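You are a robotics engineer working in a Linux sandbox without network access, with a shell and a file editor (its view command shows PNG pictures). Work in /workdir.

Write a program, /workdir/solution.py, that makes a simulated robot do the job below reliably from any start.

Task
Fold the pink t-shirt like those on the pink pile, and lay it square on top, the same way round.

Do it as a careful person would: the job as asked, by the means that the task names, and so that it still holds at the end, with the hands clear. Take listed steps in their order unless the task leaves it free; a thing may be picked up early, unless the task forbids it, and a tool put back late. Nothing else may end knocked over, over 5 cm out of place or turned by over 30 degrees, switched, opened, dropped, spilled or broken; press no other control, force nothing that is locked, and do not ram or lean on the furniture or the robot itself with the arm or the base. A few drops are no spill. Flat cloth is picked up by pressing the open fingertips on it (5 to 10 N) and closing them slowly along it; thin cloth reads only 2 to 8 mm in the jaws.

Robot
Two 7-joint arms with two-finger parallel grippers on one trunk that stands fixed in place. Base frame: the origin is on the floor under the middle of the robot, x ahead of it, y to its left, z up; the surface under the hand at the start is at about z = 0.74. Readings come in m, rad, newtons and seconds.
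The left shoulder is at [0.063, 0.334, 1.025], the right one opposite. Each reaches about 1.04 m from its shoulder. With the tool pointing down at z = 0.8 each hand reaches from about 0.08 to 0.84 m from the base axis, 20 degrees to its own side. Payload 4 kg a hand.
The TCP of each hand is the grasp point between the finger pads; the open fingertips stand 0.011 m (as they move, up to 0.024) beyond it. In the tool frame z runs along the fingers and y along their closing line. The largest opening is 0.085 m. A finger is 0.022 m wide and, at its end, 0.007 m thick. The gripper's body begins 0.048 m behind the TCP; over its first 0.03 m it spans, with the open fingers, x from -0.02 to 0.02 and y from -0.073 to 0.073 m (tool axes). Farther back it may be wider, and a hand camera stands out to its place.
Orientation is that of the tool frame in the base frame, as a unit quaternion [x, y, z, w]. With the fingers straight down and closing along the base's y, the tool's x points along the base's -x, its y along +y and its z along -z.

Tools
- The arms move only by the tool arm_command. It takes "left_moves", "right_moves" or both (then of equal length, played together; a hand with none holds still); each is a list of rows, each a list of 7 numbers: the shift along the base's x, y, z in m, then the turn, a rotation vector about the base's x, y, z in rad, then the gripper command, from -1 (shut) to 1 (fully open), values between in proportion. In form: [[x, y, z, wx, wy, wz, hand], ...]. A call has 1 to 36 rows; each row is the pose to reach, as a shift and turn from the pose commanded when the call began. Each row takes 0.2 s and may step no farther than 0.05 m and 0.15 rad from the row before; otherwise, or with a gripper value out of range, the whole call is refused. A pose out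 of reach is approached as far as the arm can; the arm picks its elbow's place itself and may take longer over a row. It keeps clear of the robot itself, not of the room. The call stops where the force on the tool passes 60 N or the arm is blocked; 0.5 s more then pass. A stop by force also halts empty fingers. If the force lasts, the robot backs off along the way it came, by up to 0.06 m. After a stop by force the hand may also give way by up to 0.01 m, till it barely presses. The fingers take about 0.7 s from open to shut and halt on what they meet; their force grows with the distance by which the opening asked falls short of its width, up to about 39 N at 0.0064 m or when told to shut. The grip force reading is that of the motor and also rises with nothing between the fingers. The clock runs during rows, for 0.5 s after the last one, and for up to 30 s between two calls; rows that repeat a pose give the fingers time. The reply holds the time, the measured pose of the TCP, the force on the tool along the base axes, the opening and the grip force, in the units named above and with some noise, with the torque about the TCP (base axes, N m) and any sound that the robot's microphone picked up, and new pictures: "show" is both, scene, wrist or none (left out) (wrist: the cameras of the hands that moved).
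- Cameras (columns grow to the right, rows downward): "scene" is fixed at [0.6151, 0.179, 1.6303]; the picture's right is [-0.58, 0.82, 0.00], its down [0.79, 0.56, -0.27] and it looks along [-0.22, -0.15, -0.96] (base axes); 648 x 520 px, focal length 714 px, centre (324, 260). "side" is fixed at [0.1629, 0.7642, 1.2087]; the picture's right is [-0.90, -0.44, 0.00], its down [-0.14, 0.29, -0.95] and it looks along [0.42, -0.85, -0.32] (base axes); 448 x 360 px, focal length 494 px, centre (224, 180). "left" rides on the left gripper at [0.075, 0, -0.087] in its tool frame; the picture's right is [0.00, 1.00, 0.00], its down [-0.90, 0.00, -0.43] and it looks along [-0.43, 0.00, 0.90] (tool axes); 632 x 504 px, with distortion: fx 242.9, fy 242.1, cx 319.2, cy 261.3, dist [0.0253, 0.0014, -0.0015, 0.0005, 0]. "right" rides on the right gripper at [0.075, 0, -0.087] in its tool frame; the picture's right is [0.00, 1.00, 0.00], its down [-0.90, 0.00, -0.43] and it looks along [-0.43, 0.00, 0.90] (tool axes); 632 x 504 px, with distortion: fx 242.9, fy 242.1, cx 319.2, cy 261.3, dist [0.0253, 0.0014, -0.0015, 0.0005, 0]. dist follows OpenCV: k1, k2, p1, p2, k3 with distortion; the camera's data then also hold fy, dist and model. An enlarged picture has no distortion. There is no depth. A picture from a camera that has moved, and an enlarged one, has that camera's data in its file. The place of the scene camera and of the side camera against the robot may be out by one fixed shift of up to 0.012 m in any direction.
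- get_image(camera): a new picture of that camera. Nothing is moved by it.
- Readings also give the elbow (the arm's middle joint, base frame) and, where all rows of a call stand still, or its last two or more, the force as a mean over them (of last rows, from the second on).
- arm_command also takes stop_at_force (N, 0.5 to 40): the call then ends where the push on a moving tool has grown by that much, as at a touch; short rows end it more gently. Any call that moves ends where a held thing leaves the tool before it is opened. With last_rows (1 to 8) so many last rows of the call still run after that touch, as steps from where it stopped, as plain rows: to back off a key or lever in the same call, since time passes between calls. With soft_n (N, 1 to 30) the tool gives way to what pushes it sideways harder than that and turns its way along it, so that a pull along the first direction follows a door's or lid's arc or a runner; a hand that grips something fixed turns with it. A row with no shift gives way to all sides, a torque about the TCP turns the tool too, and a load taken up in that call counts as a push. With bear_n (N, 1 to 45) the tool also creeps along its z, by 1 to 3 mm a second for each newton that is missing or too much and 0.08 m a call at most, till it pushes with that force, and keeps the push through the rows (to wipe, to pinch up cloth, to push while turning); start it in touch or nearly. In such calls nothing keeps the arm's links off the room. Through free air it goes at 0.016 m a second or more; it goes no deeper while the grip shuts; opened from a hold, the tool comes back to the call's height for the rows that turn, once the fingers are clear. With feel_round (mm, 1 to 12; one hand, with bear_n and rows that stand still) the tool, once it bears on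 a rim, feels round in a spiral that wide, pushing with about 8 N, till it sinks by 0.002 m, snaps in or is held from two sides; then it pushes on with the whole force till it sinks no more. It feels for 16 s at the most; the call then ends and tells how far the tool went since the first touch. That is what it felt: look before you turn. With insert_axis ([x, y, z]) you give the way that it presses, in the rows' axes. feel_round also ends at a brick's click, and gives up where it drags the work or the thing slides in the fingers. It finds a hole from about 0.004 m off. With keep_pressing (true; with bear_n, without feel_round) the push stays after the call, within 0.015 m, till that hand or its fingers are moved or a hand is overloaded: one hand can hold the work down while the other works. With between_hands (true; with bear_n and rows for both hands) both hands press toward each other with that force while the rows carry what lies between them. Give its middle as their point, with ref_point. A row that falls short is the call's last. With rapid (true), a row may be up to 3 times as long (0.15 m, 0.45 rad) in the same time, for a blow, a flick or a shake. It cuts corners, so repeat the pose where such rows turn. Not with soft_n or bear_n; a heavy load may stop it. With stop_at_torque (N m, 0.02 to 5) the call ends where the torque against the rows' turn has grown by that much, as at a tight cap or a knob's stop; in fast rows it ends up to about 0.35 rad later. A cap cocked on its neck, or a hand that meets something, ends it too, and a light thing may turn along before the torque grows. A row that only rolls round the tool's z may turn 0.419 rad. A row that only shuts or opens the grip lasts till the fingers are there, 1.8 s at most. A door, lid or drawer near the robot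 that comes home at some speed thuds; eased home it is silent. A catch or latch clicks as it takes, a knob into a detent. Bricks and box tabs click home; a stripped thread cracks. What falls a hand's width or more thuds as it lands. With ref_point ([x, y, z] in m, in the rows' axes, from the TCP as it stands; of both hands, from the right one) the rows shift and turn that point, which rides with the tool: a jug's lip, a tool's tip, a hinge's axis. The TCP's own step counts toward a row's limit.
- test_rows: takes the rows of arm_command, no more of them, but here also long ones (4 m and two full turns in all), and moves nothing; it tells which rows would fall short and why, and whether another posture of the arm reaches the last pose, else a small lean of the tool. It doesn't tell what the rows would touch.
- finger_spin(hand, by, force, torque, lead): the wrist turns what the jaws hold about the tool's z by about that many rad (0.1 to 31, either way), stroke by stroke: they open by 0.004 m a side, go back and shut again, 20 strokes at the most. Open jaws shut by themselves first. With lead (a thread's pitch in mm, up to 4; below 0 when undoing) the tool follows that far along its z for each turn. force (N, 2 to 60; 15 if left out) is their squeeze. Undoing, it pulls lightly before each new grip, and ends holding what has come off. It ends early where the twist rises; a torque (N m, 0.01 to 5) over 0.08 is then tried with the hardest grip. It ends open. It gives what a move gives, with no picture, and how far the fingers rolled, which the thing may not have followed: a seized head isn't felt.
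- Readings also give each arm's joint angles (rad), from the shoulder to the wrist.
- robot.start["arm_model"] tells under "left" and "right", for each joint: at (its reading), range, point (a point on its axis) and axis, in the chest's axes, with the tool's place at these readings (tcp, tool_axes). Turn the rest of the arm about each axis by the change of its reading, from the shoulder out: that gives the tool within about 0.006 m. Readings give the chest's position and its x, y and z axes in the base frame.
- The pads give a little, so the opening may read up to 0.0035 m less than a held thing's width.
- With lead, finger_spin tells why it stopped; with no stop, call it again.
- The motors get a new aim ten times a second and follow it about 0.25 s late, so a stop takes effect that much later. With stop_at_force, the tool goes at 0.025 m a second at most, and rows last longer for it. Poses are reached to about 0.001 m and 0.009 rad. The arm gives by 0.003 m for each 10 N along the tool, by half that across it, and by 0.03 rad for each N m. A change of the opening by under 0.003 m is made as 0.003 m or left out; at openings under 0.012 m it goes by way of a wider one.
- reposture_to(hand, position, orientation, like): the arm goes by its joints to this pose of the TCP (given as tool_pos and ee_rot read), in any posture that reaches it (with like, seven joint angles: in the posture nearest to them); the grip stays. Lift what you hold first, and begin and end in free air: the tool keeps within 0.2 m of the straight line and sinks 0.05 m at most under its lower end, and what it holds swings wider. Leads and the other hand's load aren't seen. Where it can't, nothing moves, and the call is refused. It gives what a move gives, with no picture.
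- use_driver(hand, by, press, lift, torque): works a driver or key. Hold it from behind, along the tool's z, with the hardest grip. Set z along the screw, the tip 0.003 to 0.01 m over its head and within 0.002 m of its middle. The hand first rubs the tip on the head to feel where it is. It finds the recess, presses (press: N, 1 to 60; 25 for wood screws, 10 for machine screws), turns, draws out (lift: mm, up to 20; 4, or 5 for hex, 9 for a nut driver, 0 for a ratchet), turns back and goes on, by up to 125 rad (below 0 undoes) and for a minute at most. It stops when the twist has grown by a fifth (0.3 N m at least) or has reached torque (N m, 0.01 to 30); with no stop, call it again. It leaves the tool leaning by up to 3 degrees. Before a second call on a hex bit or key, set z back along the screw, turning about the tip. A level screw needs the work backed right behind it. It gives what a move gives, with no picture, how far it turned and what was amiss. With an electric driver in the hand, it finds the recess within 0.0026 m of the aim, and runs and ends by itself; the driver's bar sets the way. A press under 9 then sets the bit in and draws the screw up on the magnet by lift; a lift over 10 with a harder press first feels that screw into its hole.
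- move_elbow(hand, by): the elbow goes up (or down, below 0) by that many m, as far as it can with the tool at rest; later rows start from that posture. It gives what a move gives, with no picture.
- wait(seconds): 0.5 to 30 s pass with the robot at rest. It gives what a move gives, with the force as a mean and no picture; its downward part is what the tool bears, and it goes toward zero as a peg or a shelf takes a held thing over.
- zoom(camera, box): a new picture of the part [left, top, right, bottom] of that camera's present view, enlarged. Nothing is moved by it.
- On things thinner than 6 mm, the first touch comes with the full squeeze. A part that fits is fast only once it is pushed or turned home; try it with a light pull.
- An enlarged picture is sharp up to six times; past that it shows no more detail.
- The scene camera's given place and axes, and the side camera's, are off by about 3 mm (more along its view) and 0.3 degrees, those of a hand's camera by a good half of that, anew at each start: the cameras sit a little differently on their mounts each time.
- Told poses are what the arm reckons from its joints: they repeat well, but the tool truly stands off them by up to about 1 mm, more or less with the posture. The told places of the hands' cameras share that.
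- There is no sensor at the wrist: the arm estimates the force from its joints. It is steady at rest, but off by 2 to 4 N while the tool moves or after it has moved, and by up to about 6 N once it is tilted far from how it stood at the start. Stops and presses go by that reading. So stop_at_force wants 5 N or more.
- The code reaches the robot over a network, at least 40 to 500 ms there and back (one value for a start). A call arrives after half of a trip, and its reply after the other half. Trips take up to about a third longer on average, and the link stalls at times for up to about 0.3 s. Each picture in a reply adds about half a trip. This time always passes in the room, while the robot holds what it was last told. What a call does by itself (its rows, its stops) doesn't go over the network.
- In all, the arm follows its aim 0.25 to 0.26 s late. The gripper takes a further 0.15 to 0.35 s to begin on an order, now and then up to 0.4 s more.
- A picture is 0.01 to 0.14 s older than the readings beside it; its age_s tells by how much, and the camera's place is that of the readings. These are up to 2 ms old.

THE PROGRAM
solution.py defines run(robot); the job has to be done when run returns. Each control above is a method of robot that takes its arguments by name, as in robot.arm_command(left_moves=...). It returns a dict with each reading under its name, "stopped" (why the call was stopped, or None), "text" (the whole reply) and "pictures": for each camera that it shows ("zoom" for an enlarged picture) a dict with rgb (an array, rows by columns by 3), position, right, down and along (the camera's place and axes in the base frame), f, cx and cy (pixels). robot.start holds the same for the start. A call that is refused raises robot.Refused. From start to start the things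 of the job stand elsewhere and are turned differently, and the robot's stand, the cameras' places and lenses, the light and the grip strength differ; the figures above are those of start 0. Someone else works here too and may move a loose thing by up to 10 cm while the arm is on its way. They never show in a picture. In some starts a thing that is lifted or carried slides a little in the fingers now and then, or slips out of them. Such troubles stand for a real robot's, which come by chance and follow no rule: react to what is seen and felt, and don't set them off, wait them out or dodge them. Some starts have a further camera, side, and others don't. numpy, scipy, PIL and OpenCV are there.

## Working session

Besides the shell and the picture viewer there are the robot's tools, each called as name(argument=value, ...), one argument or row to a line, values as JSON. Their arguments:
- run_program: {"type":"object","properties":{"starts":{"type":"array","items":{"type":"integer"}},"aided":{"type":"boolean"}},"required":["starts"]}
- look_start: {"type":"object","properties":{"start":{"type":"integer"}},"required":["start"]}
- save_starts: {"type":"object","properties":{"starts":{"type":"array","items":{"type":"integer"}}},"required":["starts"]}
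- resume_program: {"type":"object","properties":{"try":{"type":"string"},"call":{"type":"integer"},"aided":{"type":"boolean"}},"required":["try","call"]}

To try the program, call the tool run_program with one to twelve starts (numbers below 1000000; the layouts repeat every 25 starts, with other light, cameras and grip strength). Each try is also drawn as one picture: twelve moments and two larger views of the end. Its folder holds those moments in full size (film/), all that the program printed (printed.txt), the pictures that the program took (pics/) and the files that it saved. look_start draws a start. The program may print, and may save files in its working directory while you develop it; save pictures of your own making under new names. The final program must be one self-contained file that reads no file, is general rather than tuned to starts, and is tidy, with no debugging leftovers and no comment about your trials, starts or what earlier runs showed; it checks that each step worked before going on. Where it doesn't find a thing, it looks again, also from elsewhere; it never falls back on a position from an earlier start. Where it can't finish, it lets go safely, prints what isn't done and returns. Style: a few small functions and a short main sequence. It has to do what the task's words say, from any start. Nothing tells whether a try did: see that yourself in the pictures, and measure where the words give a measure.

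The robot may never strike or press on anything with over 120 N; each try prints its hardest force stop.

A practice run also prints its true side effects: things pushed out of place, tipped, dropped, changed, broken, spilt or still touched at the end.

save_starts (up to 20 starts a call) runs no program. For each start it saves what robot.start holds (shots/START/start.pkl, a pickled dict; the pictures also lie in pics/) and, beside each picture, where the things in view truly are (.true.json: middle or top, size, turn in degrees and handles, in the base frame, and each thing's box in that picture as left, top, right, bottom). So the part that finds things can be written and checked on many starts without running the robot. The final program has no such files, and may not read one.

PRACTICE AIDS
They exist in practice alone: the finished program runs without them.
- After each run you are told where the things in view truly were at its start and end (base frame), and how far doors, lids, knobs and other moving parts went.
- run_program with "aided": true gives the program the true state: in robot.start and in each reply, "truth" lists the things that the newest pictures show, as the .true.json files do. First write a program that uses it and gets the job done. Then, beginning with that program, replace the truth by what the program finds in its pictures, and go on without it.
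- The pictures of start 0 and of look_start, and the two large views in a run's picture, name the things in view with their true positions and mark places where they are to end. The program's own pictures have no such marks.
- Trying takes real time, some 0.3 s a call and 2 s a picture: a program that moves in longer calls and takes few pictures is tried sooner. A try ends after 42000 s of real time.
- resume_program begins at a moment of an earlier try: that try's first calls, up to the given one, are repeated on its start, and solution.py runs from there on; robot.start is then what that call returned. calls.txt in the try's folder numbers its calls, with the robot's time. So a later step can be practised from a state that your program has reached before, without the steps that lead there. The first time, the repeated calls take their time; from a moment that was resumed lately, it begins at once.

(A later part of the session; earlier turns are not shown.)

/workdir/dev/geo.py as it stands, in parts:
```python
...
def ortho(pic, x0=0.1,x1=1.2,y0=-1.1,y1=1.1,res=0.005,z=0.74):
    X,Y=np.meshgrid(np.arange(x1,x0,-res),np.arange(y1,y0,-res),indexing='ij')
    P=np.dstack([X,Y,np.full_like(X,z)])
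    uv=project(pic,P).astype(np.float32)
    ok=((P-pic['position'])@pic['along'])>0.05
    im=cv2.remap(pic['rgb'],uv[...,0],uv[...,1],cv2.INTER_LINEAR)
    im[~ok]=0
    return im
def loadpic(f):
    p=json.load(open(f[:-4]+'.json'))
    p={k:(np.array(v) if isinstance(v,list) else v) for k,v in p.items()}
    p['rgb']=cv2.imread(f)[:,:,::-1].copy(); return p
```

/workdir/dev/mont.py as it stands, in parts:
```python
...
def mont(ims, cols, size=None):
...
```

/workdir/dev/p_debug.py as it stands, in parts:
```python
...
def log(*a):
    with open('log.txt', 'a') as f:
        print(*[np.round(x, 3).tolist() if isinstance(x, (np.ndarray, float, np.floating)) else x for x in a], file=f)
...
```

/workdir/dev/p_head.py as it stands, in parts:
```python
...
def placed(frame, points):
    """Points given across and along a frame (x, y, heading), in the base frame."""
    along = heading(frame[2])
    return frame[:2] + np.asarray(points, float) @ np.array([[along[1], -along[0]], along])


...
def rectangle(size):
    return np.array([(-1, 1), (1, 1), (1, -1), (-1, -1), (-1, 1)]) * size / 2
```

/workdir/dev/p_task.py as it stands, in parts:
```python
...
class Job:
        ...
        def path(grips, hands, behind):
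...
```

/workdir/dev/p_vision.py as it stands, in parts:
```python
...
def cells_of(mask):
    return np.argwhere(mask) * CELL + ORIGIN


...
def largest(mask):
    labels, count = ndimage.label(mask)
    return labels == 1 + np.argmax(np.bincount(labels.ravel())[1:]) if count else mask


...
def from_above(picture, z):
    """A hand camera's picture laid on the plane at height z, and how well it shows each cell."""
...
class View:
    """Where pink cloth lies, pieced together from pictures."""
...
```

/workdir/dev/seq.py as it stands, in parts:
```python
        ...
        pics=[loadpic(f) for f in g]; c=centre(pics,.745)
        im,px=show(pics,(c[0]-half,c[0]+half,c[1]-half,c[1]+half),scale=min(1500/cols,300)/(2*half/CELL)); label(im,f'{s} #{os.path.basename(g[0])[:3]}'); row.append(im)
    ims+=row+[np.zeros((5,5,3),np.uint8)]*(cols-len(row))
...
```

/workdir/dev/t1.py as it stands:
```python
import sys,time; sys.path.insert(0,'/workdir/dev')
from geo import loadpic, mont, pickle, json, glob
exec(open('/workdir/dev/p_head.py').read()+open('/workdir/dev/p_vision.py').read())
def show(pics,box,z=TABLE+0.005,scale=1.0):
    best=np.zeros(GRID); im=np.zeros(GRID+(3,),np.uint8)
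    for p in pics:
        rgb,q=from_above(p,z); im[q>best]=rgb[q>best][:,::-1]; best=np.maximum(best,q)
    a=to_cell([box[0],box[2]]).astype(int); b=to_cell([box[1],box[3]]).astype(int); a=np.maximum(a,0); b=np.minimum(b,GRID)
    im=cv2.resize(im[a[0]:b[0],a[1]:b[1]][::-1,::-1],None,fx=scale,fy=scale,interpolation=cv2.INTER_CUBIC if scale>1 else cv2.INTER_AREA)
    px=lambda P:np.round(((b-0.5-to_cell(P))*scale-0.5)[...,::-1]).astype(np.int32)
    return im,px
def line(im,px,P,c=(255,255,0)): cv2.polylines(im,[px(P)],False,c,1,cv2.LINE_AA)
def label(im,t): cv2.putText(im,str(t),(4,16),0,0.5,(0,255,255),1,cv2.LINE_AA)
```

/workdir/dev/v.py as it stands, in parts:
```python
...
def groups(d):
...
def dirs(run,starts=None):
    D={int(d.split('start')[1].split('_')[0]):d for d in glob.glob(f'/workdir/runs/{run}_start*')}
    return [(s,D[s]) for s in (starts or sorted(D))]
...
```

run_program(
  starts=[0,1,2,4,5,6,10,12,15,16,18,21],
  aided=true,
)

```text
start 0: the program ran to its end; ended at 206 s after 104 calls; force stops 0; side effects: none; picture: runs/010_start0/film.png
truly, at the start (base frame, m): pink t-shirt middle [0.614, 0.156, 0.766], its own corners (two of the hem, then the upper outer ends) [[0.564, 0.162, 0.742], [0.624, 0.145, 0.767], [0.502, 0.214, 0.742], [0.61, 0.068, 0.741]], the middle of its top edge [0.661, 0.273, 0.743], 20% lying open; folded pink t-shirt middle [0.54, -0.286, 0.771], turned -95.0 degrees
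truly, at the end (base frame, m): pink t-shirt middle [0.537, -0.291, 0.793], its own corners (two of the hem, then the upper outer ends) [[0.609, -0.25, 0.788], [0.589, -0.397, 0.745], [0.603, -0.319, 0.785], [0.599, -0.306, 0.793]], the middle of its top edge [0.656, -0.297, 0.753], 31% lying open; folded pink t-shirt middle [0.527, -0.284, 0.771], turned -93.0 degrees; folded pink t-shirt middle [0.536, -0.284, 0.75], turned -96.0 degrees

start 1: the program ran to its end; ended at 162 s after 84 calls; force stops 0; side effects: none; picture: runs/010_start1/film.png
truly, at the start (base frame, m): pink t-shirt middle [0.459, -0.018, 0.766], its own corners (two of the hem, then the upper outer ends) [[0.419, 0.011, 0.742], [0.463, -0.033, 0.767], [0.389, 0.087, 0.742], [0.413, -0.093, 0.741]], the middle of its top edge [0.556, 0.062, 0.743], 20% lying open; folded pink t-shirt middle [0.43, -0.408, 0.771], turned -69.0 degrees; folded pink t-shirt middle [0.439, -0.397, 0.75], turned -72.0 degrees
truly, at the end (base frame, m): pink t-shirt middle [0.386, 0.023, 0.752], its own corners (two of the hem, then the upper outer ends) [[0.255, -0.005, 0.755], [0.262, 0.08, 0.765], [0.397, 0.028, 0.745], [0.384, 0.052, 0.748]], the middle of its top edge [0.286, 0.031, 0.746], 28% lying open; folded pink t-shirt middle [0.43, -0.408, 0.771], turned -69.0 degrees; folded pink t-shirt middle [0.439, -0.397, 0.75], turned -72.0 degrees
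not done: a hand did not get where it was sent

start 2: the program ran to its end; ended at 222 s after 105 calls; force stops 0; side effects: none; picture: runs/010_start2/film.png
truly, at the start (base frame, m): pink t-shirt middle [0.589, 0.007, 0.766], its own corners (two of the hem, then the upper outer ends) [[0.542, 0.022, 0.742], [0.597, -0.005, 0.767], [0.489, 0.083, 0.742], [0.571, -0.079, 0.741]], the middle of its top edge [0.655, 0.115, 0.743], 20% lying open; folded pink t-shirt middle [0.613, -0.384, 0.771], turned -69.0 degrees; folded pink t-shirt middle [0.621, -0.372, 0.75], turned -72.0 degrees
truly, at the end (base frame, m): pink t-shirt middle [0.602, -0.395, 0.794], its own corners (two of the hem, then the upper outer ends) [[0.647, -0.309, 0.794], [0.689, -0.465, 0.753], [0.673, -0.4, 0.786], [0.627, -0.408, 0.796]], the middle of its top edge [0.721, -0.336, 0.775], 30% lying open; folded pink t-shirt middle [0.606, -0.387, 0.771], turned -70.0 degrees; folded pink t-shirt middle [0.615, -0.375, 0.75], turned -72.0 degrees

start 4: the program ran to its end; ended at 257 s after 117 calls; force stops 0; side effects: none; picture: runs/010_start4/film.png
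truly, at the start (base frame, m): pink t-shirt middle [0.528, -0.504, 0.766], its own corners (two of the hem, then the upper outer ends) [[0.483, -0.483, 0.742], [0.535, -0.517, 0.767], [0.438, -0.416, 0.742], [0.499, -0.587, 0.741]], the middle of its top edge [0.607, -0.406, 0.743], 20% lying open; folded pink t-shirt middle [0.616, -0.763, 0.771], turned -80.0 degrees; folded pink t-shirt middle [0.628, -0.751, 0.75], turned -83.0 degrees
truly, at the end (base frame, m): pink t-shirt middle [0.618, -0.751, 0.793], its own corners (two of the hem, then the upper outer ends) [[0.736, -0.711, 0.786], [0.766, -0.807, 0.774], [0.656, -0.772, 0.787], [0.647, -0.745, 0.789]], the middle of its top edge [0.701, -0.719, 0.791], 30% lying open; folded pink t-shirt middle [0.612, -0.745, 0.771], turned -79.0 degrees; folded pink t-shirt middle [0.626, -0.736, 0.75], turned -80.0 degrees; thermometer box middle [0.52, 0.66, 0.749], turned 4.0 degrees; white mailer right inner wall middle [0.492, 0.796, 0.741], turned to 0.0 degrees (shut 90.0, open 0.0); white mailer right wall top middle [0.492, 0.83, 0.741], turned to 0.0 degrees (shut 90.0, open 0.0); white mailer right front ear middle [0.4, 0.873, 0.741], turned to -0.0 degrees (shut 90.0, open 0.0); white mailer right outer wall middle [0.492, 0.865, 0.741], turned to 0.0 degrees (shut 90.0, open 0.0)
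truly, parts that move: white mailer right inner wall turns from 90 (shut) to 0 (open) degrees: 0 at the start, 0 to 0 on the way, 0 at the end; white mailer right wall top turns from 90 (shut) to 0 (open) degrees: 0 at the start, 0 to 0 on the way, 0 at the end; white mailer right front ear turns from 90 (shut) to 0 (open) degrees: -0 at the start, -0 to -0 on the way, -0 at the end; white mailer right outer wall turns from 90 (shut) to 0 (open) degrees: 0 at the start, 0 to 0 on the way, 0 at the end

start 5: the program ran to its end; ended at 198 s after 104 calls; force stops 0; side effects: none; picture: runs/010_start5/film.png
truly, at the start (base frame, m): pink t-shirt middle [0.615, -0.017, 0.766], its own corners (two of the hem, then the upper outer ends) [[0.572, 0.008, 0.742], [0.62, -0.031, 0.767], [0.535, 0.081, 0.742], [0.577, -0.096, 0.741]], the middle of its top edge [0.704, 0.072, 0.743], 20% lying open; folded pink t-shirt middle [0.653, -0.251, 0.771], turned -102.0 degrees; folded pink t-shirt middle [0.663, -0.254, 0.75], turned -105.0 degrees
truly, at the end (base frame, m): pink t-shirt middle [0.656, -0.255, 0.792], its own corners (two of the hem, then the upper outer ends) [[0.736, -0.208, 0.791], [0.694, -0.373, 0.751], [0.711, -0.32, 0.782], [0.712, -0.276, 0.791]], the middle of its top edge [0.776, -0.279, 0.756], 32% lying open; folded pink t-shirt middle [0.648, -0.25, 0.771], turned -102.0 degrees; folded pink t-shirt middle [0.658, -0.253, 0.75], turned -105.0 degrees

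start 6: the program ran to its end; ended at 253 s after 109 calls; force stops 0; side effects: none; picture: runs/010_start6/film.png
truly, at the start (base frame, m): pink t-shirt middle [0.469, 0.021, 0.766], its own corners (two of the hem, then the upper outer ends) [[0.419, 0.026, 0.742], [0.479, 0.01, 0.767], [0.356, 0.077, 0.742], [0.467, -0.067, 0.741]], the middle of its top edge [0.514, 0.138, 0.743], 20% lying open; folded pink t-shirt middle [0.53, -0.4, 0.771], turned -105.0 degrees; folded pink t-shirt middle [0.54, -0.402, 0.75], turned -108.0 degrees
truly, at the end (base frame, m): pink t-shirt middle [0.541, -0.403, 0.791], its own corners (two of the hem, then the upper outer ends) [[0.658, -0.413, 0.794], [0.632, -0.544, 0.745], [0.569, -0.502, 0.786], [0.588, -0.402, 0.787]], the middle of its top edge [0.642, -0.419, 0.794], 33% lying open; folded pink t-shirt middle [0.53, -0.4, 0.771], turned -105.0 degrees; folded pink t-shirt middle [0.54, -0.402, 0.75], turned -108.0 degrees

start 10: the program ran to its end; ended at 214 s after 107 calls; force stops 0; side effects: none; picture: runs/010_start10/film.png
truly, at the start (base frame, m): pink t-shirt middle [0.473, 0.129, 0.766], its own corners (two of the hem, then the upper outer ends) [[0.432, 0.158, 0.742], [0.477, 0.114, 0.767], [0.402, 0.233, 0.742], [0.428, 0.053, 0.741]], the middle of its top edge [0.569, 0.21, 0.743], 20% lying open; folded pink t-shirt middle [0.449, -0.21, 0.771], turned -76.0 degrees; folded pink t-shirt middle [0.459, -0.197, 0.75], turned -78.0 degrees
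truly, at the end (base frame, m): pink t-shirt middle [0.494, 0.184, 0.747], its own corners (two of the hem, then the upper outer ends) [[0.38, -0.072, 0.745], [0.532, 0.095, 0.746], [0.385, 0.44, 0.76], [0.721, 0.073, 0.748]], the middle of its top edge [0.613, 0.334, 0.742], 65% lying open; folded pink t-shirt middle [0.449, -0.21, 0.771], turned -76.0 degrees; folded pink t-shirt middle [0.459, -0.197, 0.75], turned -78.0 degrees
not done: the t-shirt would not lie flat

start 12: the program ran to its end; ended at 226 s after 94 calls; force stops 0; side effects: none; picture: runs/010_start12/film.png
truly, at the start (base frame, m): pink t-shirt middle [0.5, 0.079, 0.766], its own corners (two of the hem, then the upper outer ends) [[0.462, 0.11, 0.742], [0.503, 0.064, 0.767], [0.437, 0.188, 0.742], [0.45, 0.006, 0.741]], the middle of its top edge [0.602, 0.153, 0.743], 20% lying open; folded pink t-shirt middle [0.539, -0.204, 0.771], turned -118.0 degrees; folded pink t-shirt middle [0.549, -0.2, 0.75], turned -120.0 degrees
truly, at the end (base frame, m): pink t-shirt middle [0.455, 0.102, 0.753], its own corners (two of the hem, then the upper outer ends) [[0.414, 0.238, 0.751], [0.521, 0.199, 0.762], [0.486, 0.068, 0.745], [0.442, 0.124, 0.745]], the middle of its top edge [0.476, 0.196, 0.758], 29% lying open; folded pink t-shirt middle [0.539, -0.204, 0.771], turned -118.0 degrees; folded pink t-shirt middle [0.549, -0.2, 0.75], turned -120.0 degrees
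not done: a hand did not get where it was sent

start 15: the program ran to its end; ended at 219 s after 112 calls; force stops 0; side effects: none; picture: runs/010_start15/film.png
truly, at the start (base frame, m): pink t-shirt middle [0.526, 0.03, 0.766], its own corners (two of the hem, then the upper outer ends) [[0.489, 0.062, 0.742], [0.529, 0.015, 0.767], [0.465, 0.14, 0.742], [0.475, -0.042, 0.741]], the middle of its top edge [0.63, 0.101, 0.743], 20% lying open; folded pink t-shirt middle [0.57, -0.341, 0.771], turned -120.0 degrees; folded pink t-shirt middle [0.58, -0.338, 0.75], turned -122.0 degrees
truly, at the end (base frame, m): pink t-shirt middle [0.578, -0.345, 0.792], its own corners (two of the hem, then the upper outer ends) [[0.702, -0.281, 0.78], [0.585, -0.477, 0.752], [0.621, -0.396, 0.792], [0.608, -0.381, 0.79]], the middle of its top edge [0.691, -0.39, 0.757], 32% lying open; folded pink t-shirt middle [0.57, -0.341, 0.771], turned -120.0 degrees; folded pink t-shirt middle [0.58, -0.338, 0.75], turned -122.0 degrees

start 16: the program ran to its end; ended at 254 s after 104 calls; force stops 0; side effects: none; picture: runs/010_start16/film.png
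truly, at the start (base frame, m): pink t-shirt middle [0.493, 0.054, 0.766], its own corners (two of the hem, then the upper outer ends) [[0.443, 0.055, 0.742], [0.504, 0.043, 0.767], [0.376, 0.099, 0.742], [0.499, -0.034, 0.741]], the middle of its top edge [0.527, 0.175, 0.743], 20% lying open; folded pink t-shirt middle [0.533, -0.358, 0.771], turned -69.0 degrees; folded pink t-shirt middle [0.542, -0.347, 0.75], turned -71.0 degrees
truly, at the end (base frame, m): pink t-shirt middle [0.538, -0.364, 0.791], its own corners (two of the hem, then the upper outer ends) [[0.658, -0.296, 0.787], [0.702, -0.408, 0.765], [0.581, -0.381, 0.786], [0.574, -0.376, 0.798]], the middle of its top edge [0.625, -0.335, 0.79], 31% lying open; folded pink t-shirt middle [0.533, -0.358, 0.771], turned -69.0 degrees; folded pink t-shirt middle [0.542, -0.347, 0.75], turned -71.0 degrees

start 18: the program ran to its end; ended at 240 s after 122 calls; force stops 0; side effects: none; picture: runs/010_start18/film.png
truly, at the start (base frame, m): pink t-shirt middle [0.553, -0.216, 0.766], its own corners (two of the hem, then the upper outer ends) [[0.506, -0.2, 0.742], [0.561, -0.229, 0.767], [0.455, -0.138, 0.742], [0.533, -0.302, 0.741]], the middle of its top edge [0.622, -0.11, 0.743], 20% lying open
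truly, at the end (base frame, m): pink t-shirt middle [0.672, -0.605, 0.792], its own corners (two of the hem, then the upper outer ends) [[0.778, -0.553, 0.783], [0.695, -0.722, 0.742], [0.706, -0.643, 0.785], [0.731, -0.628, 0.785]], the middle of its top edge [0.783, -0.658, 0.752], 31% lying open; folded pink t-shirt middle [0.666, -0.584, 0.771], turned -100.0 degrees; folded pink t-shirt middle [0.669, -0.577, 0.75], turned -109.0 degrees

start 21: the program ran to its end; ended at 163 s after 81 calls; force stops 0; side effects: none; picture: runs/010_start21/film.png
truly, at the start (base frame, m): pink t-shirt middle [0.435, -0.467, 0.766], its own corners (two of the hem, then the upper outer ends) [[0.39, -0.447, 0.742], [0.442, -0.481, 0.767], [0.345, -0.379, 0.742], [0.406, -0.55, 0.741]], the middle of its top edge [0.514, -0.369, 0.743], 20% lying open; folded pink t-shirt middle [0.4, -0.796, 0.771], turned -81.0 degrees; folded pink t-shirt middle [0.412, -0.784, 0.75], turned -84.0 degrees
truly, at the end (base frame, m): pink t-shirt middle [0.428, -0.079, 0.754], its own corners (two of the hem, then the upper outer ends) [[0.576, -0.116, 0.742], [0.372, -0.313, 0.742], [0.467, -0.273, 0.742], [0.385, 0.188, 0.769]], the middle of its top edge [0.456, -0.052, 0.77], 34% lying open; folded pink t-shirt middle [0.4, -0.796, 0.771], turned -81.0 degrees; folded pink t-shirt middle [0.412, -0.784, 0.75], turned -84.0 degrees
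truly, parts that move: white mailer right inner wall turns from 90 (shut) to 0 (open) degrees: 0 at the start, 0 to 0 on the way, 0 at the end
not done: the fingers closed on nothing
```

```bash
cd /workdir && cat dev/v.py dev/geo.py dev/mont.py | head -60; cat > dev/end.py <<'EOF'
"""python3 dev/end.py RUN starts : last picture over the pile, with the pile's outline"""
from v import *
import geo,re
run=sys.argv[1]; starts=[int(s) for s in sys.argv[2].split(',')] if len(sys.argv)>2 and sys.argv[2] else None
ims=[]; half=.19; n=370
for s,d in dirs(run,starts):
    L=open(d+'/log.txt').read()
    m=re.findall(r'truth \[([-\d.]+), ([-\d.]+), 0.77\d?\] ([-\d.]+)',L)
    if not m: continue
    x,y,yaw=map(float,m[-1]); f=np.array([x,y,np.radians(yaw+90)])
    p=loadpic(groups(d)[-1][-1])
    if np.linalg.norm(p['position'][:2]-f[:2])>.25: continue
    g=(np.indices((n,n)).transpose(1,2,0)[...,::-1]-n/2)*(1,-1)*2*half/n
    P=np.dstack([placed(f,g),np.full((n,n),0.80)])-p['position']
    X,Y,Z=[P@np.array(p[k]) for k in ('right','down','along')]; X,Y=X/Z,Y/Z; r=1+p['dist'][0]*(X*X+Y*Y)
    im=cv2.remap(p['rgb'],(p['cx']+p['f']*X*r).astype(np.float32),(p['cy']+p['fy']*Y*r).astype(np.float32),cv2.INTER_CUBIC)[:,:,::-1].copy()
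    cv2.polylines(im,[np.round(rectangle(np.array([.215,.244]))*n/2/half+n/2).astype(np.int32)],True,(0,255,0),1); label(im,f'{s}'); ims.append(im)
cv2.imwrite('/workdir/tmp/a.png',mont(ims,4))
EOF
python3 dev/end.py 010
```

```text
"""python3 dev/v.py RUN K[,K..] [starts] : ortho montage of the K-th group of pictures of each try"""
from t1 import *
import re,os
def groups(d):
    G=[]; last=None
    for f in sorted(glob.glob(d+'/pics/*_left.png')+glob.glob(d+'/pics/*_right.png')):
        n=int(os.path.basename(f)[:3])
        if n==0: continue
        if last is not None and n==last+1: G[-1].append(f)
        else: G.append([f])
        last=n
    return G
def dirs(run,starts=None):
    D={int(d.split('start')[1].split('_')[0]):d for d in glob.glob(f'/workdir/runs/{run}_start*')}
    return [(s,D[s]) for s in (starts or sorted(D))]
def centre(pics,z):
    v=View(pics,z); m=v.cloth
    return cells_of(largest(m)).mean(axis=0) if m.any() else np.array([.55,0])
if __name__=='__main__':
    run=sys.argv[1]; ks=[int(k) for k in sys.argv[2].split(',')]; starts=[int(s) for s in sys.argv[3].split(',')] if len(sys.argv)>3 and sys.argv[3] else None
    half=float(sys.argv[4]) if len(sys.argv)>4 else 0.36; cols=int(sys.argv[5]) if len(sys.argv)>5 else 4
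    ims=[]
    for s,d in dirs(run,starts):
        G=groups(d)
        for k in ks:
            if k>=len(G): continue
            pics=[loadpic(f) for f in G[k]]; c=centre(pics,.745)
            im,px=show(pics,(c[0]-half,c[0]+half,c[1]-half,c[1]+half),scale=(1440/cols)/(2*half/CELL)); label(im,f'{s}/{k} #{os.path.basename(G[k][0])[:3]}'); ims.append(im)
    cv2.imwrite('/workdir/tmp/a.png',mont(ims,cols))
import sys; sys.path.insert(0,'/workdir/dev')
from mont import *
from base import project
def ortho(pic, x0=0.1,x1=1.2,y0=-1.1,y1=1.1,res=0.005,z=0.74):
    X,Y=np.meshgrid(np.arange(x1,x0,-res),np.arange(y1,y0,-res),indexing='ij')
    P=np.dstack([X,Y,np.full_like(X,z)])
    uv=project(pic,P).astype(np.float32)
    ok=((P-pic['position'])@pic['along'])>0.05
    im=cv2.remap(pic['rgb'],uv[...,0],uv[...,1],cv2.INTER_LINEAR)
    im[~ok]=0
    return im
def loadpic(f):
    p=json.load(open(f[:-4]+'.json'))
    p={k:(np.array(v) if isinstance(v,list) else v) for k,v in p.items()}
    p['rgb']=cv2.imread(f)[:,:,::-1].copy(); return p
import cv2, numpy as np, pickle, json, glob
def mont(ims, cols, size=None):
    if size: ims=[cv2.resize(i,size,interpolation=cv2.INTER_AREA) for i in ims]
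    h=max(i.shape[0] for i in ims); w=max(i.shape[1] for i in ims)
    rows=(len(ims)+cols-1)//cols
    M=np.zeros((rows*h,cols*w,3),np.uint8)
    for k,i in enumerate(ims):
        if i.ndim==2: i=np.dstack([i]*3)
        M[k//cols*h:k//cols*h+i.shape[0],k%cols*w:k%cols*w+i.shape[1]]=i
    return M
```

View /workdir/tmp/a.png

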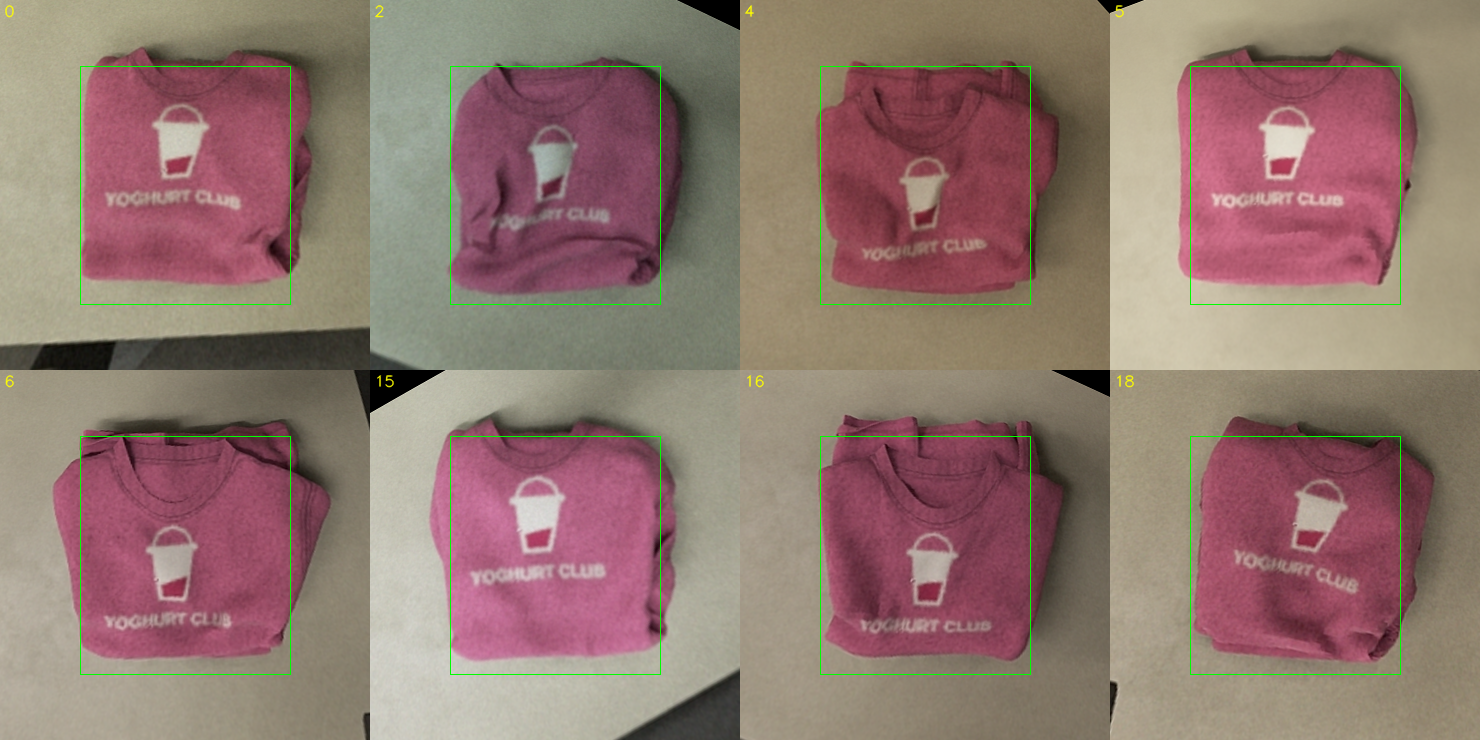

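```bash
cd /workdir
cat > dev/stages.py <<'EOF'
"""python3 dev/stages.py RUN starts [first] [cols] [half] : per try a row of the two-camera looks from the n-th on (single best camera)"""
from v import *
import geo
run=sys.argv[1]; starts=[int(s) for s in sys.argv[2].split(',')] if sys.argv[2] else None
first=int(sys.argv[3]); cols=int(sys.argv[4]); half=float(sys.argv[5]); n=min(1560//cols,400)
ims=[]
for s,d in dirs(run,starts):
    L=open(d+'/log.txt').read(); pile=np.array(eval(re.search(r'^pile (\[[^]]*\])',L,re.M).group(1)))
    G=[g for g in groups(d)[3:] if len(g)>1]
    if len(sys.argv)>6:
        k=int(re.findall(r'^#(\d+)',L[:L.index(sys.argv[6])],re.M)[-1]) if sys.argv[6] in L else 999
        i=sum(int(os.path.basename(g[0])[:3])<=k for g in G); G=G[max(0,i+first):]
    else: G=G[first:]
    row=[]
    for g in G[:cols]:
        pics=[loadpic(f) for f in g]; m=largest(View(pics,.748,pile).cloth)
        if not m.any(): continue
        c=(cells_of(m).min(axis=0)+cells_of(m).max(axis=0))/2
        p=max(pics,key=lambda p:from_above(p,.748)[1][m].mean())
        im=geo.ortho(p,c[0]-half,c[0]+half,c[1]-half,c[1]+half,2*half/n,.748)[:n,:n,::-1].copy(); label(im,f'{s} #{os.path.basename(g[0])[:3]}'); row.append(im)
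    ims+=row+[np.zeros((5,5,3),np.uint8)]*(cols-len(row))
cv2.imwrite('/workdir/tmp/a.png',mont(ims,cols))
EOF
python3 dev/stages.py 010 0,2,5,15,18 -1 5 0.29 'side 1'; for s in 0 2 5 15 18; do echo "== $s"; grep -v '^#' runs/010_start$s/log.txt | grep -A40 -m1 '^side 1' | sed -e 's/\]\] \(\[[^]]*\] [0-9.]* [0-9.]*\) .*/]] \1/' -e 's/, 0.0\]/]/g' | cut -c1-200 | grep -v 'elbow\|0.771\] \|0.75\] -'; done
```

```text
== 0
side 1 [[0.254, -0.118], [0.241, -0.143], [0.125, -0.475], [0.175, -0.45]]
fold [0.383, -0.033, 0.743, -0.038, -0.0, -0.01] [0.688, -0.108, 0.741, -0.036, 0.004, 0.008] [0.387, 0.071, 0.758, -0.038, -0.023, -0.6] [0.697, 0.122, 0.758, -0.036, 0.387, -0.108]
   truth [[0.362, 0.091, 0.75], [0.38, 0.26, 0.744], [0.74, 0.37, 0.746], [0.728, 0.153, 0.759]] [0.826, 0.104, 0.742] 0.74 0.764
frame [0.84, 0.101, -0.05]
side -1 [[-0.268, -0.118], [-0.258, -0.143], [-0.125, -0.482], [-0.157, -0.457]]
fold [0.713, 0.343, 0.743, -0.048, 0.102, -0.002] [0.393, 0.258, 0.743, -0.046, 0.0, 0.002] [0.7, 0.077, 0.758, -0.048, 0.132, 0.394] [0.389, 0.194, 0.758, -0.046, 0.03, 0.599]
   truth [[0.361, 0.089, 0.75], [0.376, 0.206, 0.76], [0.711, 0.07, 0.768], [0.722, 0.137, 0.757]] [0.825, 0.104, 0.742] 0.54 0.778
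frame [0.83, 0.1, -0.053] (array([0.5937407 , 0.11219521, 3.0842785 ]), array([0.21312818, 0.49222654]))
fold [0.384, 0.186, 0.747, 1.514, -0.009, -0.301] [0.376, 0.054, 0.744, 1.516, 0.007, 0.103] [0.792, 0.165, 0.768, 1.514, 0.069, -0.41] [0.785, 0.033, 0.768, 1.516, 0.13, 0.647]
   truth [[0.808, 0.061, 0.747], [0.806, 0.183, 0.771], [0.741, 0.064, 0.76], [0.739, 0.136, 0.755]] [0.839, 0.104, 0.742] 0.28 0.794
packet [0.723, 0.105, 3.092] [0.215, 0.25]
swing 1.3 [5.566, 4.954, 4.887, 2.156, 2.27, 3.975]
   truth [[0.695, 0.123, 0.746], [0.576, 0.153, 0.77], [0.674, 0.058, 0.759], [0.604, 0.075, 0.755]] [0.662, 0.164, 0.742] 0.28 0.791
pile [0.543, -0.288, -0.119, 0.775]
packet [0.632, 0.055, -1.905] [0.214, 0.253]
   truth [[0.609, -0.25, 0.788], [0.589, -0.397, 0.745], [0.603, -0.319, 0.785], [0.599, -0.306, 0.793]] [0.656, -0.297, 0.753] 0.31 0.826
== 2
side 1 [[0.263, -0.131], [0.247, -0.156], [0.125, -0.476], [0.175, -0.451]]
fold [0.387, -0.077, 0.743, -0.076, 0.006, -0.0] [0.678, -0.166, 0.742, -0.072, 0.002, 0.006] [0.395, 0.044, 0.758, -0.076, -0.037, -0.599] [0.696, 0.089, 0.758, -0.072, 0.374, -0.121]
   truth [[0.383, 0.036, 0.764], [0.397, 0.231, 0.742], [0.74, 0.334, 0.745], [0.702, 0.085, 0.768]] [0.82, 0.065, 0.742] 0.72 0.772
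frame [0.839, 0.054, -0.091]
side -1 [[-0.276, -0.131], [-0.258, -0.156], [-0.125, -0.475], [-0.16, -0.45]]
fold [0.707, 0.319, 0.742, -0.09, 0.0, 0.0] [0.406, 0.251, 0.743, -0.092, -0.004, 0.0] [0.682, 0.04, 0.758, -0.09, 0.145, 0.355] [0.398, 0.161, 0.758, -0.092, 0.051, 0.598]
   truth [[0.382, 0.038, 0.764], [0.379, 0.183, 0.76], [0.693, 0.034, 0.777], [0.695, 0.068, 0.755]] [0.818, 0.063, 0.742] 0.53 0.778
frame [0.835, 0.051, -0.106] (array([0.5916419 , 0.07732411, 3.03485702]), array([0.21875943, 0.48409789]))
fold [0.367, 0.167, 0.746, 1.462, -0.03, -0.297] [0.368, 0.031, 0.745, 1.466, 0.018, 0.105] [0.809, 0.119, 0.768, 1.462, 0.144, -0.437] [0.78, -0.013, 0.768, 1.466, 0.062, 0.604]
   truth [[0.823, 0.004, 0.749], [0.823, 0.134, 0.775], [0.732, 0.033, 0.763], [0.712, 0.069, 0.754]] [0.833, 0.066, 0.742] 0.27 0.783
packet [0.723, 0.065, 3.073] [0.222, 0.24]
swing 1.3 [4.885, 4.589, 3.738, 2.882, 2.991, 3.582]
   truth [[0.706, 0.078, 0.747], [0.578, 0.114, 0.773], [0.652, -0.004, 0.764], [0.614, -0.006, 0.754]] [0.654, 0.109, 0.742] 0.28 0.782
pile [0.613, -0.385, 0.322, 0.775]
packet [0.623, 0.003, -1.961] [0.221, 0.247]
   truth [[0.647, -0.309, 0.794], [0.689, -0.465, 0.753], [0.673, -0.4, 0.786], [0.627, -0.408, 0.796]] [0.721, -0.336, 0.775] 0.3 0.828
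== 5
side 1 [[0.245, -0.119], [0.238, -0.144], [0.125, -0.475], [0.173, -0.45]]
fold [0.377, 0.029, 0.743, -0.086, 0.006, -0.008] [0.678, -0.059, 0.742, -0.082, -0.004, 0.008] [0.387, 0.151, 0.758, -0.086, -0.044, -0.598] [0.697, 0.164, 0.758, -0.082, 0.339, 0.112]
   truth [[0.366, 0.143, 0.764], [0.39, 0.337, 0.745], [0.738, 0.422, 0.748], [0.723, 0.179, 0.768]] [0.82, 0.153, 0.742] 0.71 0.769
frame [0.834, 0.146, -0.115]
side -1 [[-0.267, -0.134], [-0.25, -0.159], [-0.125, -0.472], [-0.146, -0.447]]
fold [0.715, 0.388, 0.745, -0.112, 0.403, -0.045] [0.42, 0.324, 0.744, 0.184, 0.3, 0.054] [0.686, 0.14, 0.758, -0.112, 0.471, 0.55] [0.411, 0.245, 0.758, 0.184, 0.358, 0.563]
   truth [[0.367, 0.137, 0.764], [0.386, 0.252, 0.781], [0.684, 0.13, 0.774], [0.726, 0.16, 0.76]] [0.818, 0.147, 0.742] 0.52 0.781
frame [0.83, 0.141, -0.088] (array([0.5883199 , 0.16549203, 3.02886531]), array([0.21096707, 0.48247811]))
fold [0.387, 0.243, 0.747, 1.485, -0.023, -0.307] [0.393, 0.11, 0.746, 1.482, 0.013, 0.107] [0.795, 0.207, 0.768, 1.485, 0.165, -0.383] [0.766, 0.077, 0.768, 1.482, 0.116, 0.705]
   truth [[0.77, 0.101, 0.754], [0.812, 0.214, 0.764], [0.708, 0.129, 0.765], [0.736, 0.163, 0.757]] [0.824, 0.145, 0.742] 0.29 0.803
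packet [0.708, 0.153, 3.017] [0.215, 0.248]
   truth [[0.703, 0.238, 0.753], [0.596, 0.19, 0.76], [0.73, 0.175, 0.763], [0.686, 0.17, 0.753]] [0.636, 0.244, 0.742] 0.29 0.787
pile [0.658, -0.248, -0.245, 0.775]
packet [0.713, 0.161, -0.879] [0.215, 0.25]
   truth [[0.736, -0.208, 0.791], [0.694, -0.373, 0.751], [0.711, -0.32, 0.782], [0.712, -0.276, 0.791]] [0.776, -0.279, 0.756] 0.32 0.82
== 15
side 1 [[0.259, -0.122], [0.245, -0.147], [0.125, -0.482], [0.175, -0.457]]
fold [0.39, -0.138, 0.742, -0.016, -0.004, -0.002] [0.7, -0.209, 0.741, -0.016, 0.006, 0.004] [0.392, -0.017, 0.758, -0.016, -0.018, -0.9] [0.704, 0.044, 0.758, -0.016, 0.509, -0.395]
   truth [[0.365, -0.004, 0.752], [0.373, 0.173, 0.745], [0.727, 0.291, 0.753], [0.722, 0.055, 0.767]] [0.827, 0.034, 0.742] 0.73 0.768
frame [0.839, 0.027, -0.015]
side -1 [[-0.267, -0.123], [-0.254, -0.148], [-0.125, -0.466], [-0.153, -0.441]]
fold [0.695, 0.278, 0.741, -0.012, 0.004, -0.002] [0.401, 0.184, 0.741, -0.014, 0.006, 0.002] [0.691, 0.004, 0.758, -0.012, 0.283, 0.36] [0.4, 0.106, 0.758, -0.014, 0.019, 0.9]
   truth [[0.362, 0.005, 0.751], [0.368, 0.109, 0.761], [0.703, -0.006, 0.777], [0.713, 0.035, 0.759]] [0.825, 0.031, 0.742] 0.54 0.777
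frame [0.833, 0.021, -0.05] (array([0.59617627, 0.03260904, 3.10121048]), array([0.2144529 , 0.48982414]))
fold [0.368, 0.117, 0.744, 1.523, 0.006, -0.006] [0.363, -0.03, 0.743, -1.622, 0.004, 0.004] [0.795, 0.096, 0.768, 1.523, 0.166, -0.197] [0.784, -0.051, 0.768, -1.622, 0.153, 0.285]
   truth [[0.816, -0.014, 0.749], [0.792, 0.089, 0.787], [0.719, -0.008, 0.762], [0.711, 0.035, 0.758]] [0.822, 0.028, 0.742] 0.27 0.79
packet [0.711, 0.025, 3.115] [0.215, 0.239]
swing 1.3 [5.061, 4.497, 4.041, 2.041, 3.528, 6.08]
   truth [[0.69, 0.04, 0.747], [0.579, 0.067, 0.771], [0.652, -0.047, 0.762], [0.61, -0.037, 0.757]] [0.653, 0.066, 0.742] 0.28 0.791
pile [0.574, -0.343, -0.536, 0.778]
packet [0.619, -0.041, -1.927] [0.219, 0.252]
   truth [[0.702, -0.281, 0.78], [0.585, -0.477, 0.752], [0.621, -0.396, 0.792], [0.608, -0.381, 0.79]] [0.691, -0.39, 0.757] 0.32 0.822
== 18
side 1 [[0.263, -0.124], [0.25, -0.149], [0.125, -0.479], [0.179, -0.454]]
fold [0.388, -0.149, 0.742, -0.034, -0.002, -0.012] [0.692, -0.226, 0.742, -0.032, 0.002, -0.002] [0.393, -0.015, 0.758, -0.034, -0.033, -0.899] [0.701, 0.017, 0.758, -0.032, 0.409, -0.458]
   truth [[0.368, 0.008, 0.762], [0.387, 0.159, 0.743], [0.751, 0.258, 0.742], [0.725, 0.037, 0.768]] [0.833, -0.003, 0.742] 0.73 0.768
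frame [0.847, -0.011, -0.074]
side -1 [[-0.267, -0.125], [-0.252, -0.15], [-0.125, -0.472], [-0.156, -0.447]]
fold [0.716, 0.228, 0.742, -0.068, 0.004, 0.004] [0.411, 0.156, 0.742, -0.076, -0.006, 0.006] [0.697, -0.026, 0.758, -0.068, 0.331, 0.349] [0.404, 0.066, 0.758, -0.076, 0.06, 0.898]
   truth [[0.366, -0.002, 0.762], [0.375, 0.047, 0.755], [0.711, -0.032, 0.772], [0.721, 0.019, 0.759]] [0.832, -0.003, 0.742] 0.53 0.772
frame [0.839, -0.008, -0.044] (array([0.59954065, 0.00345481, 3.08991455]), array([0.21209848, 0.49323991]))
fold [0.396, 0.087, 0.744, 1.523, 0.0, 0.0] [0.381, -0.061, 0.743, -1.613, 0.006, 0.006] [0.799, 0.069, 0.768, 1.523, 0.159, -0.415] [0.801, -0.08, 0.768, -1.613, 0.163, 0.256]
   truth [[0.832, -0.019, 0.744], [0.835, 0.038, 0.748], [0.756, -0.034, 0.755], [0.734, 0.018, 0.757]] [0.841, -0.002, 0.742] 0.27 0.783
packet [0.73, -0.004, 3.107] [0.213, 0.239]
swing 1.3 [4.521, 3.676, 3.494, 2.425, 3.344, 4.224]
   truth [[0.682, 0.028, 0.744], [0.625, 0.046, 0.747], [0.673, -0.047, 0.756], [0.617, -0.051, 0.757]] [0.667, 0.045, 0.742] 0.27 0.78
pile [0.651, -0.593, -0.336, 0.772]
   truth [[0.682, 0.028, 0.744], [0.625, 0.046, 0.747], [0.673, -0.047, 0.756], [0.617, -0.051, 0.757]] [0.667, 0.045, 0.742] 0.27 0.78
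pile [0.742, -0.309, -0.245, 0.772]
packet [0.637, -0.059, -1.893] [0.211, 0.243]
   truth [[0.853, -0.258, 0.783], [0.781, -0.439, 0.742], [0.788, -0.353, 0.785], [0.812, -0.337, 0.785]] [0.866, -0.363, 0.753] 0.3 0.824
   truth [[0.778, -0.553, 0.783], [0.695, -0.722, 0.742], [0.706, -0.643, 0.785], [0.731, -0.628, 0.785]] [0.783, -0.658, 0.752] 0.31 0.824
```

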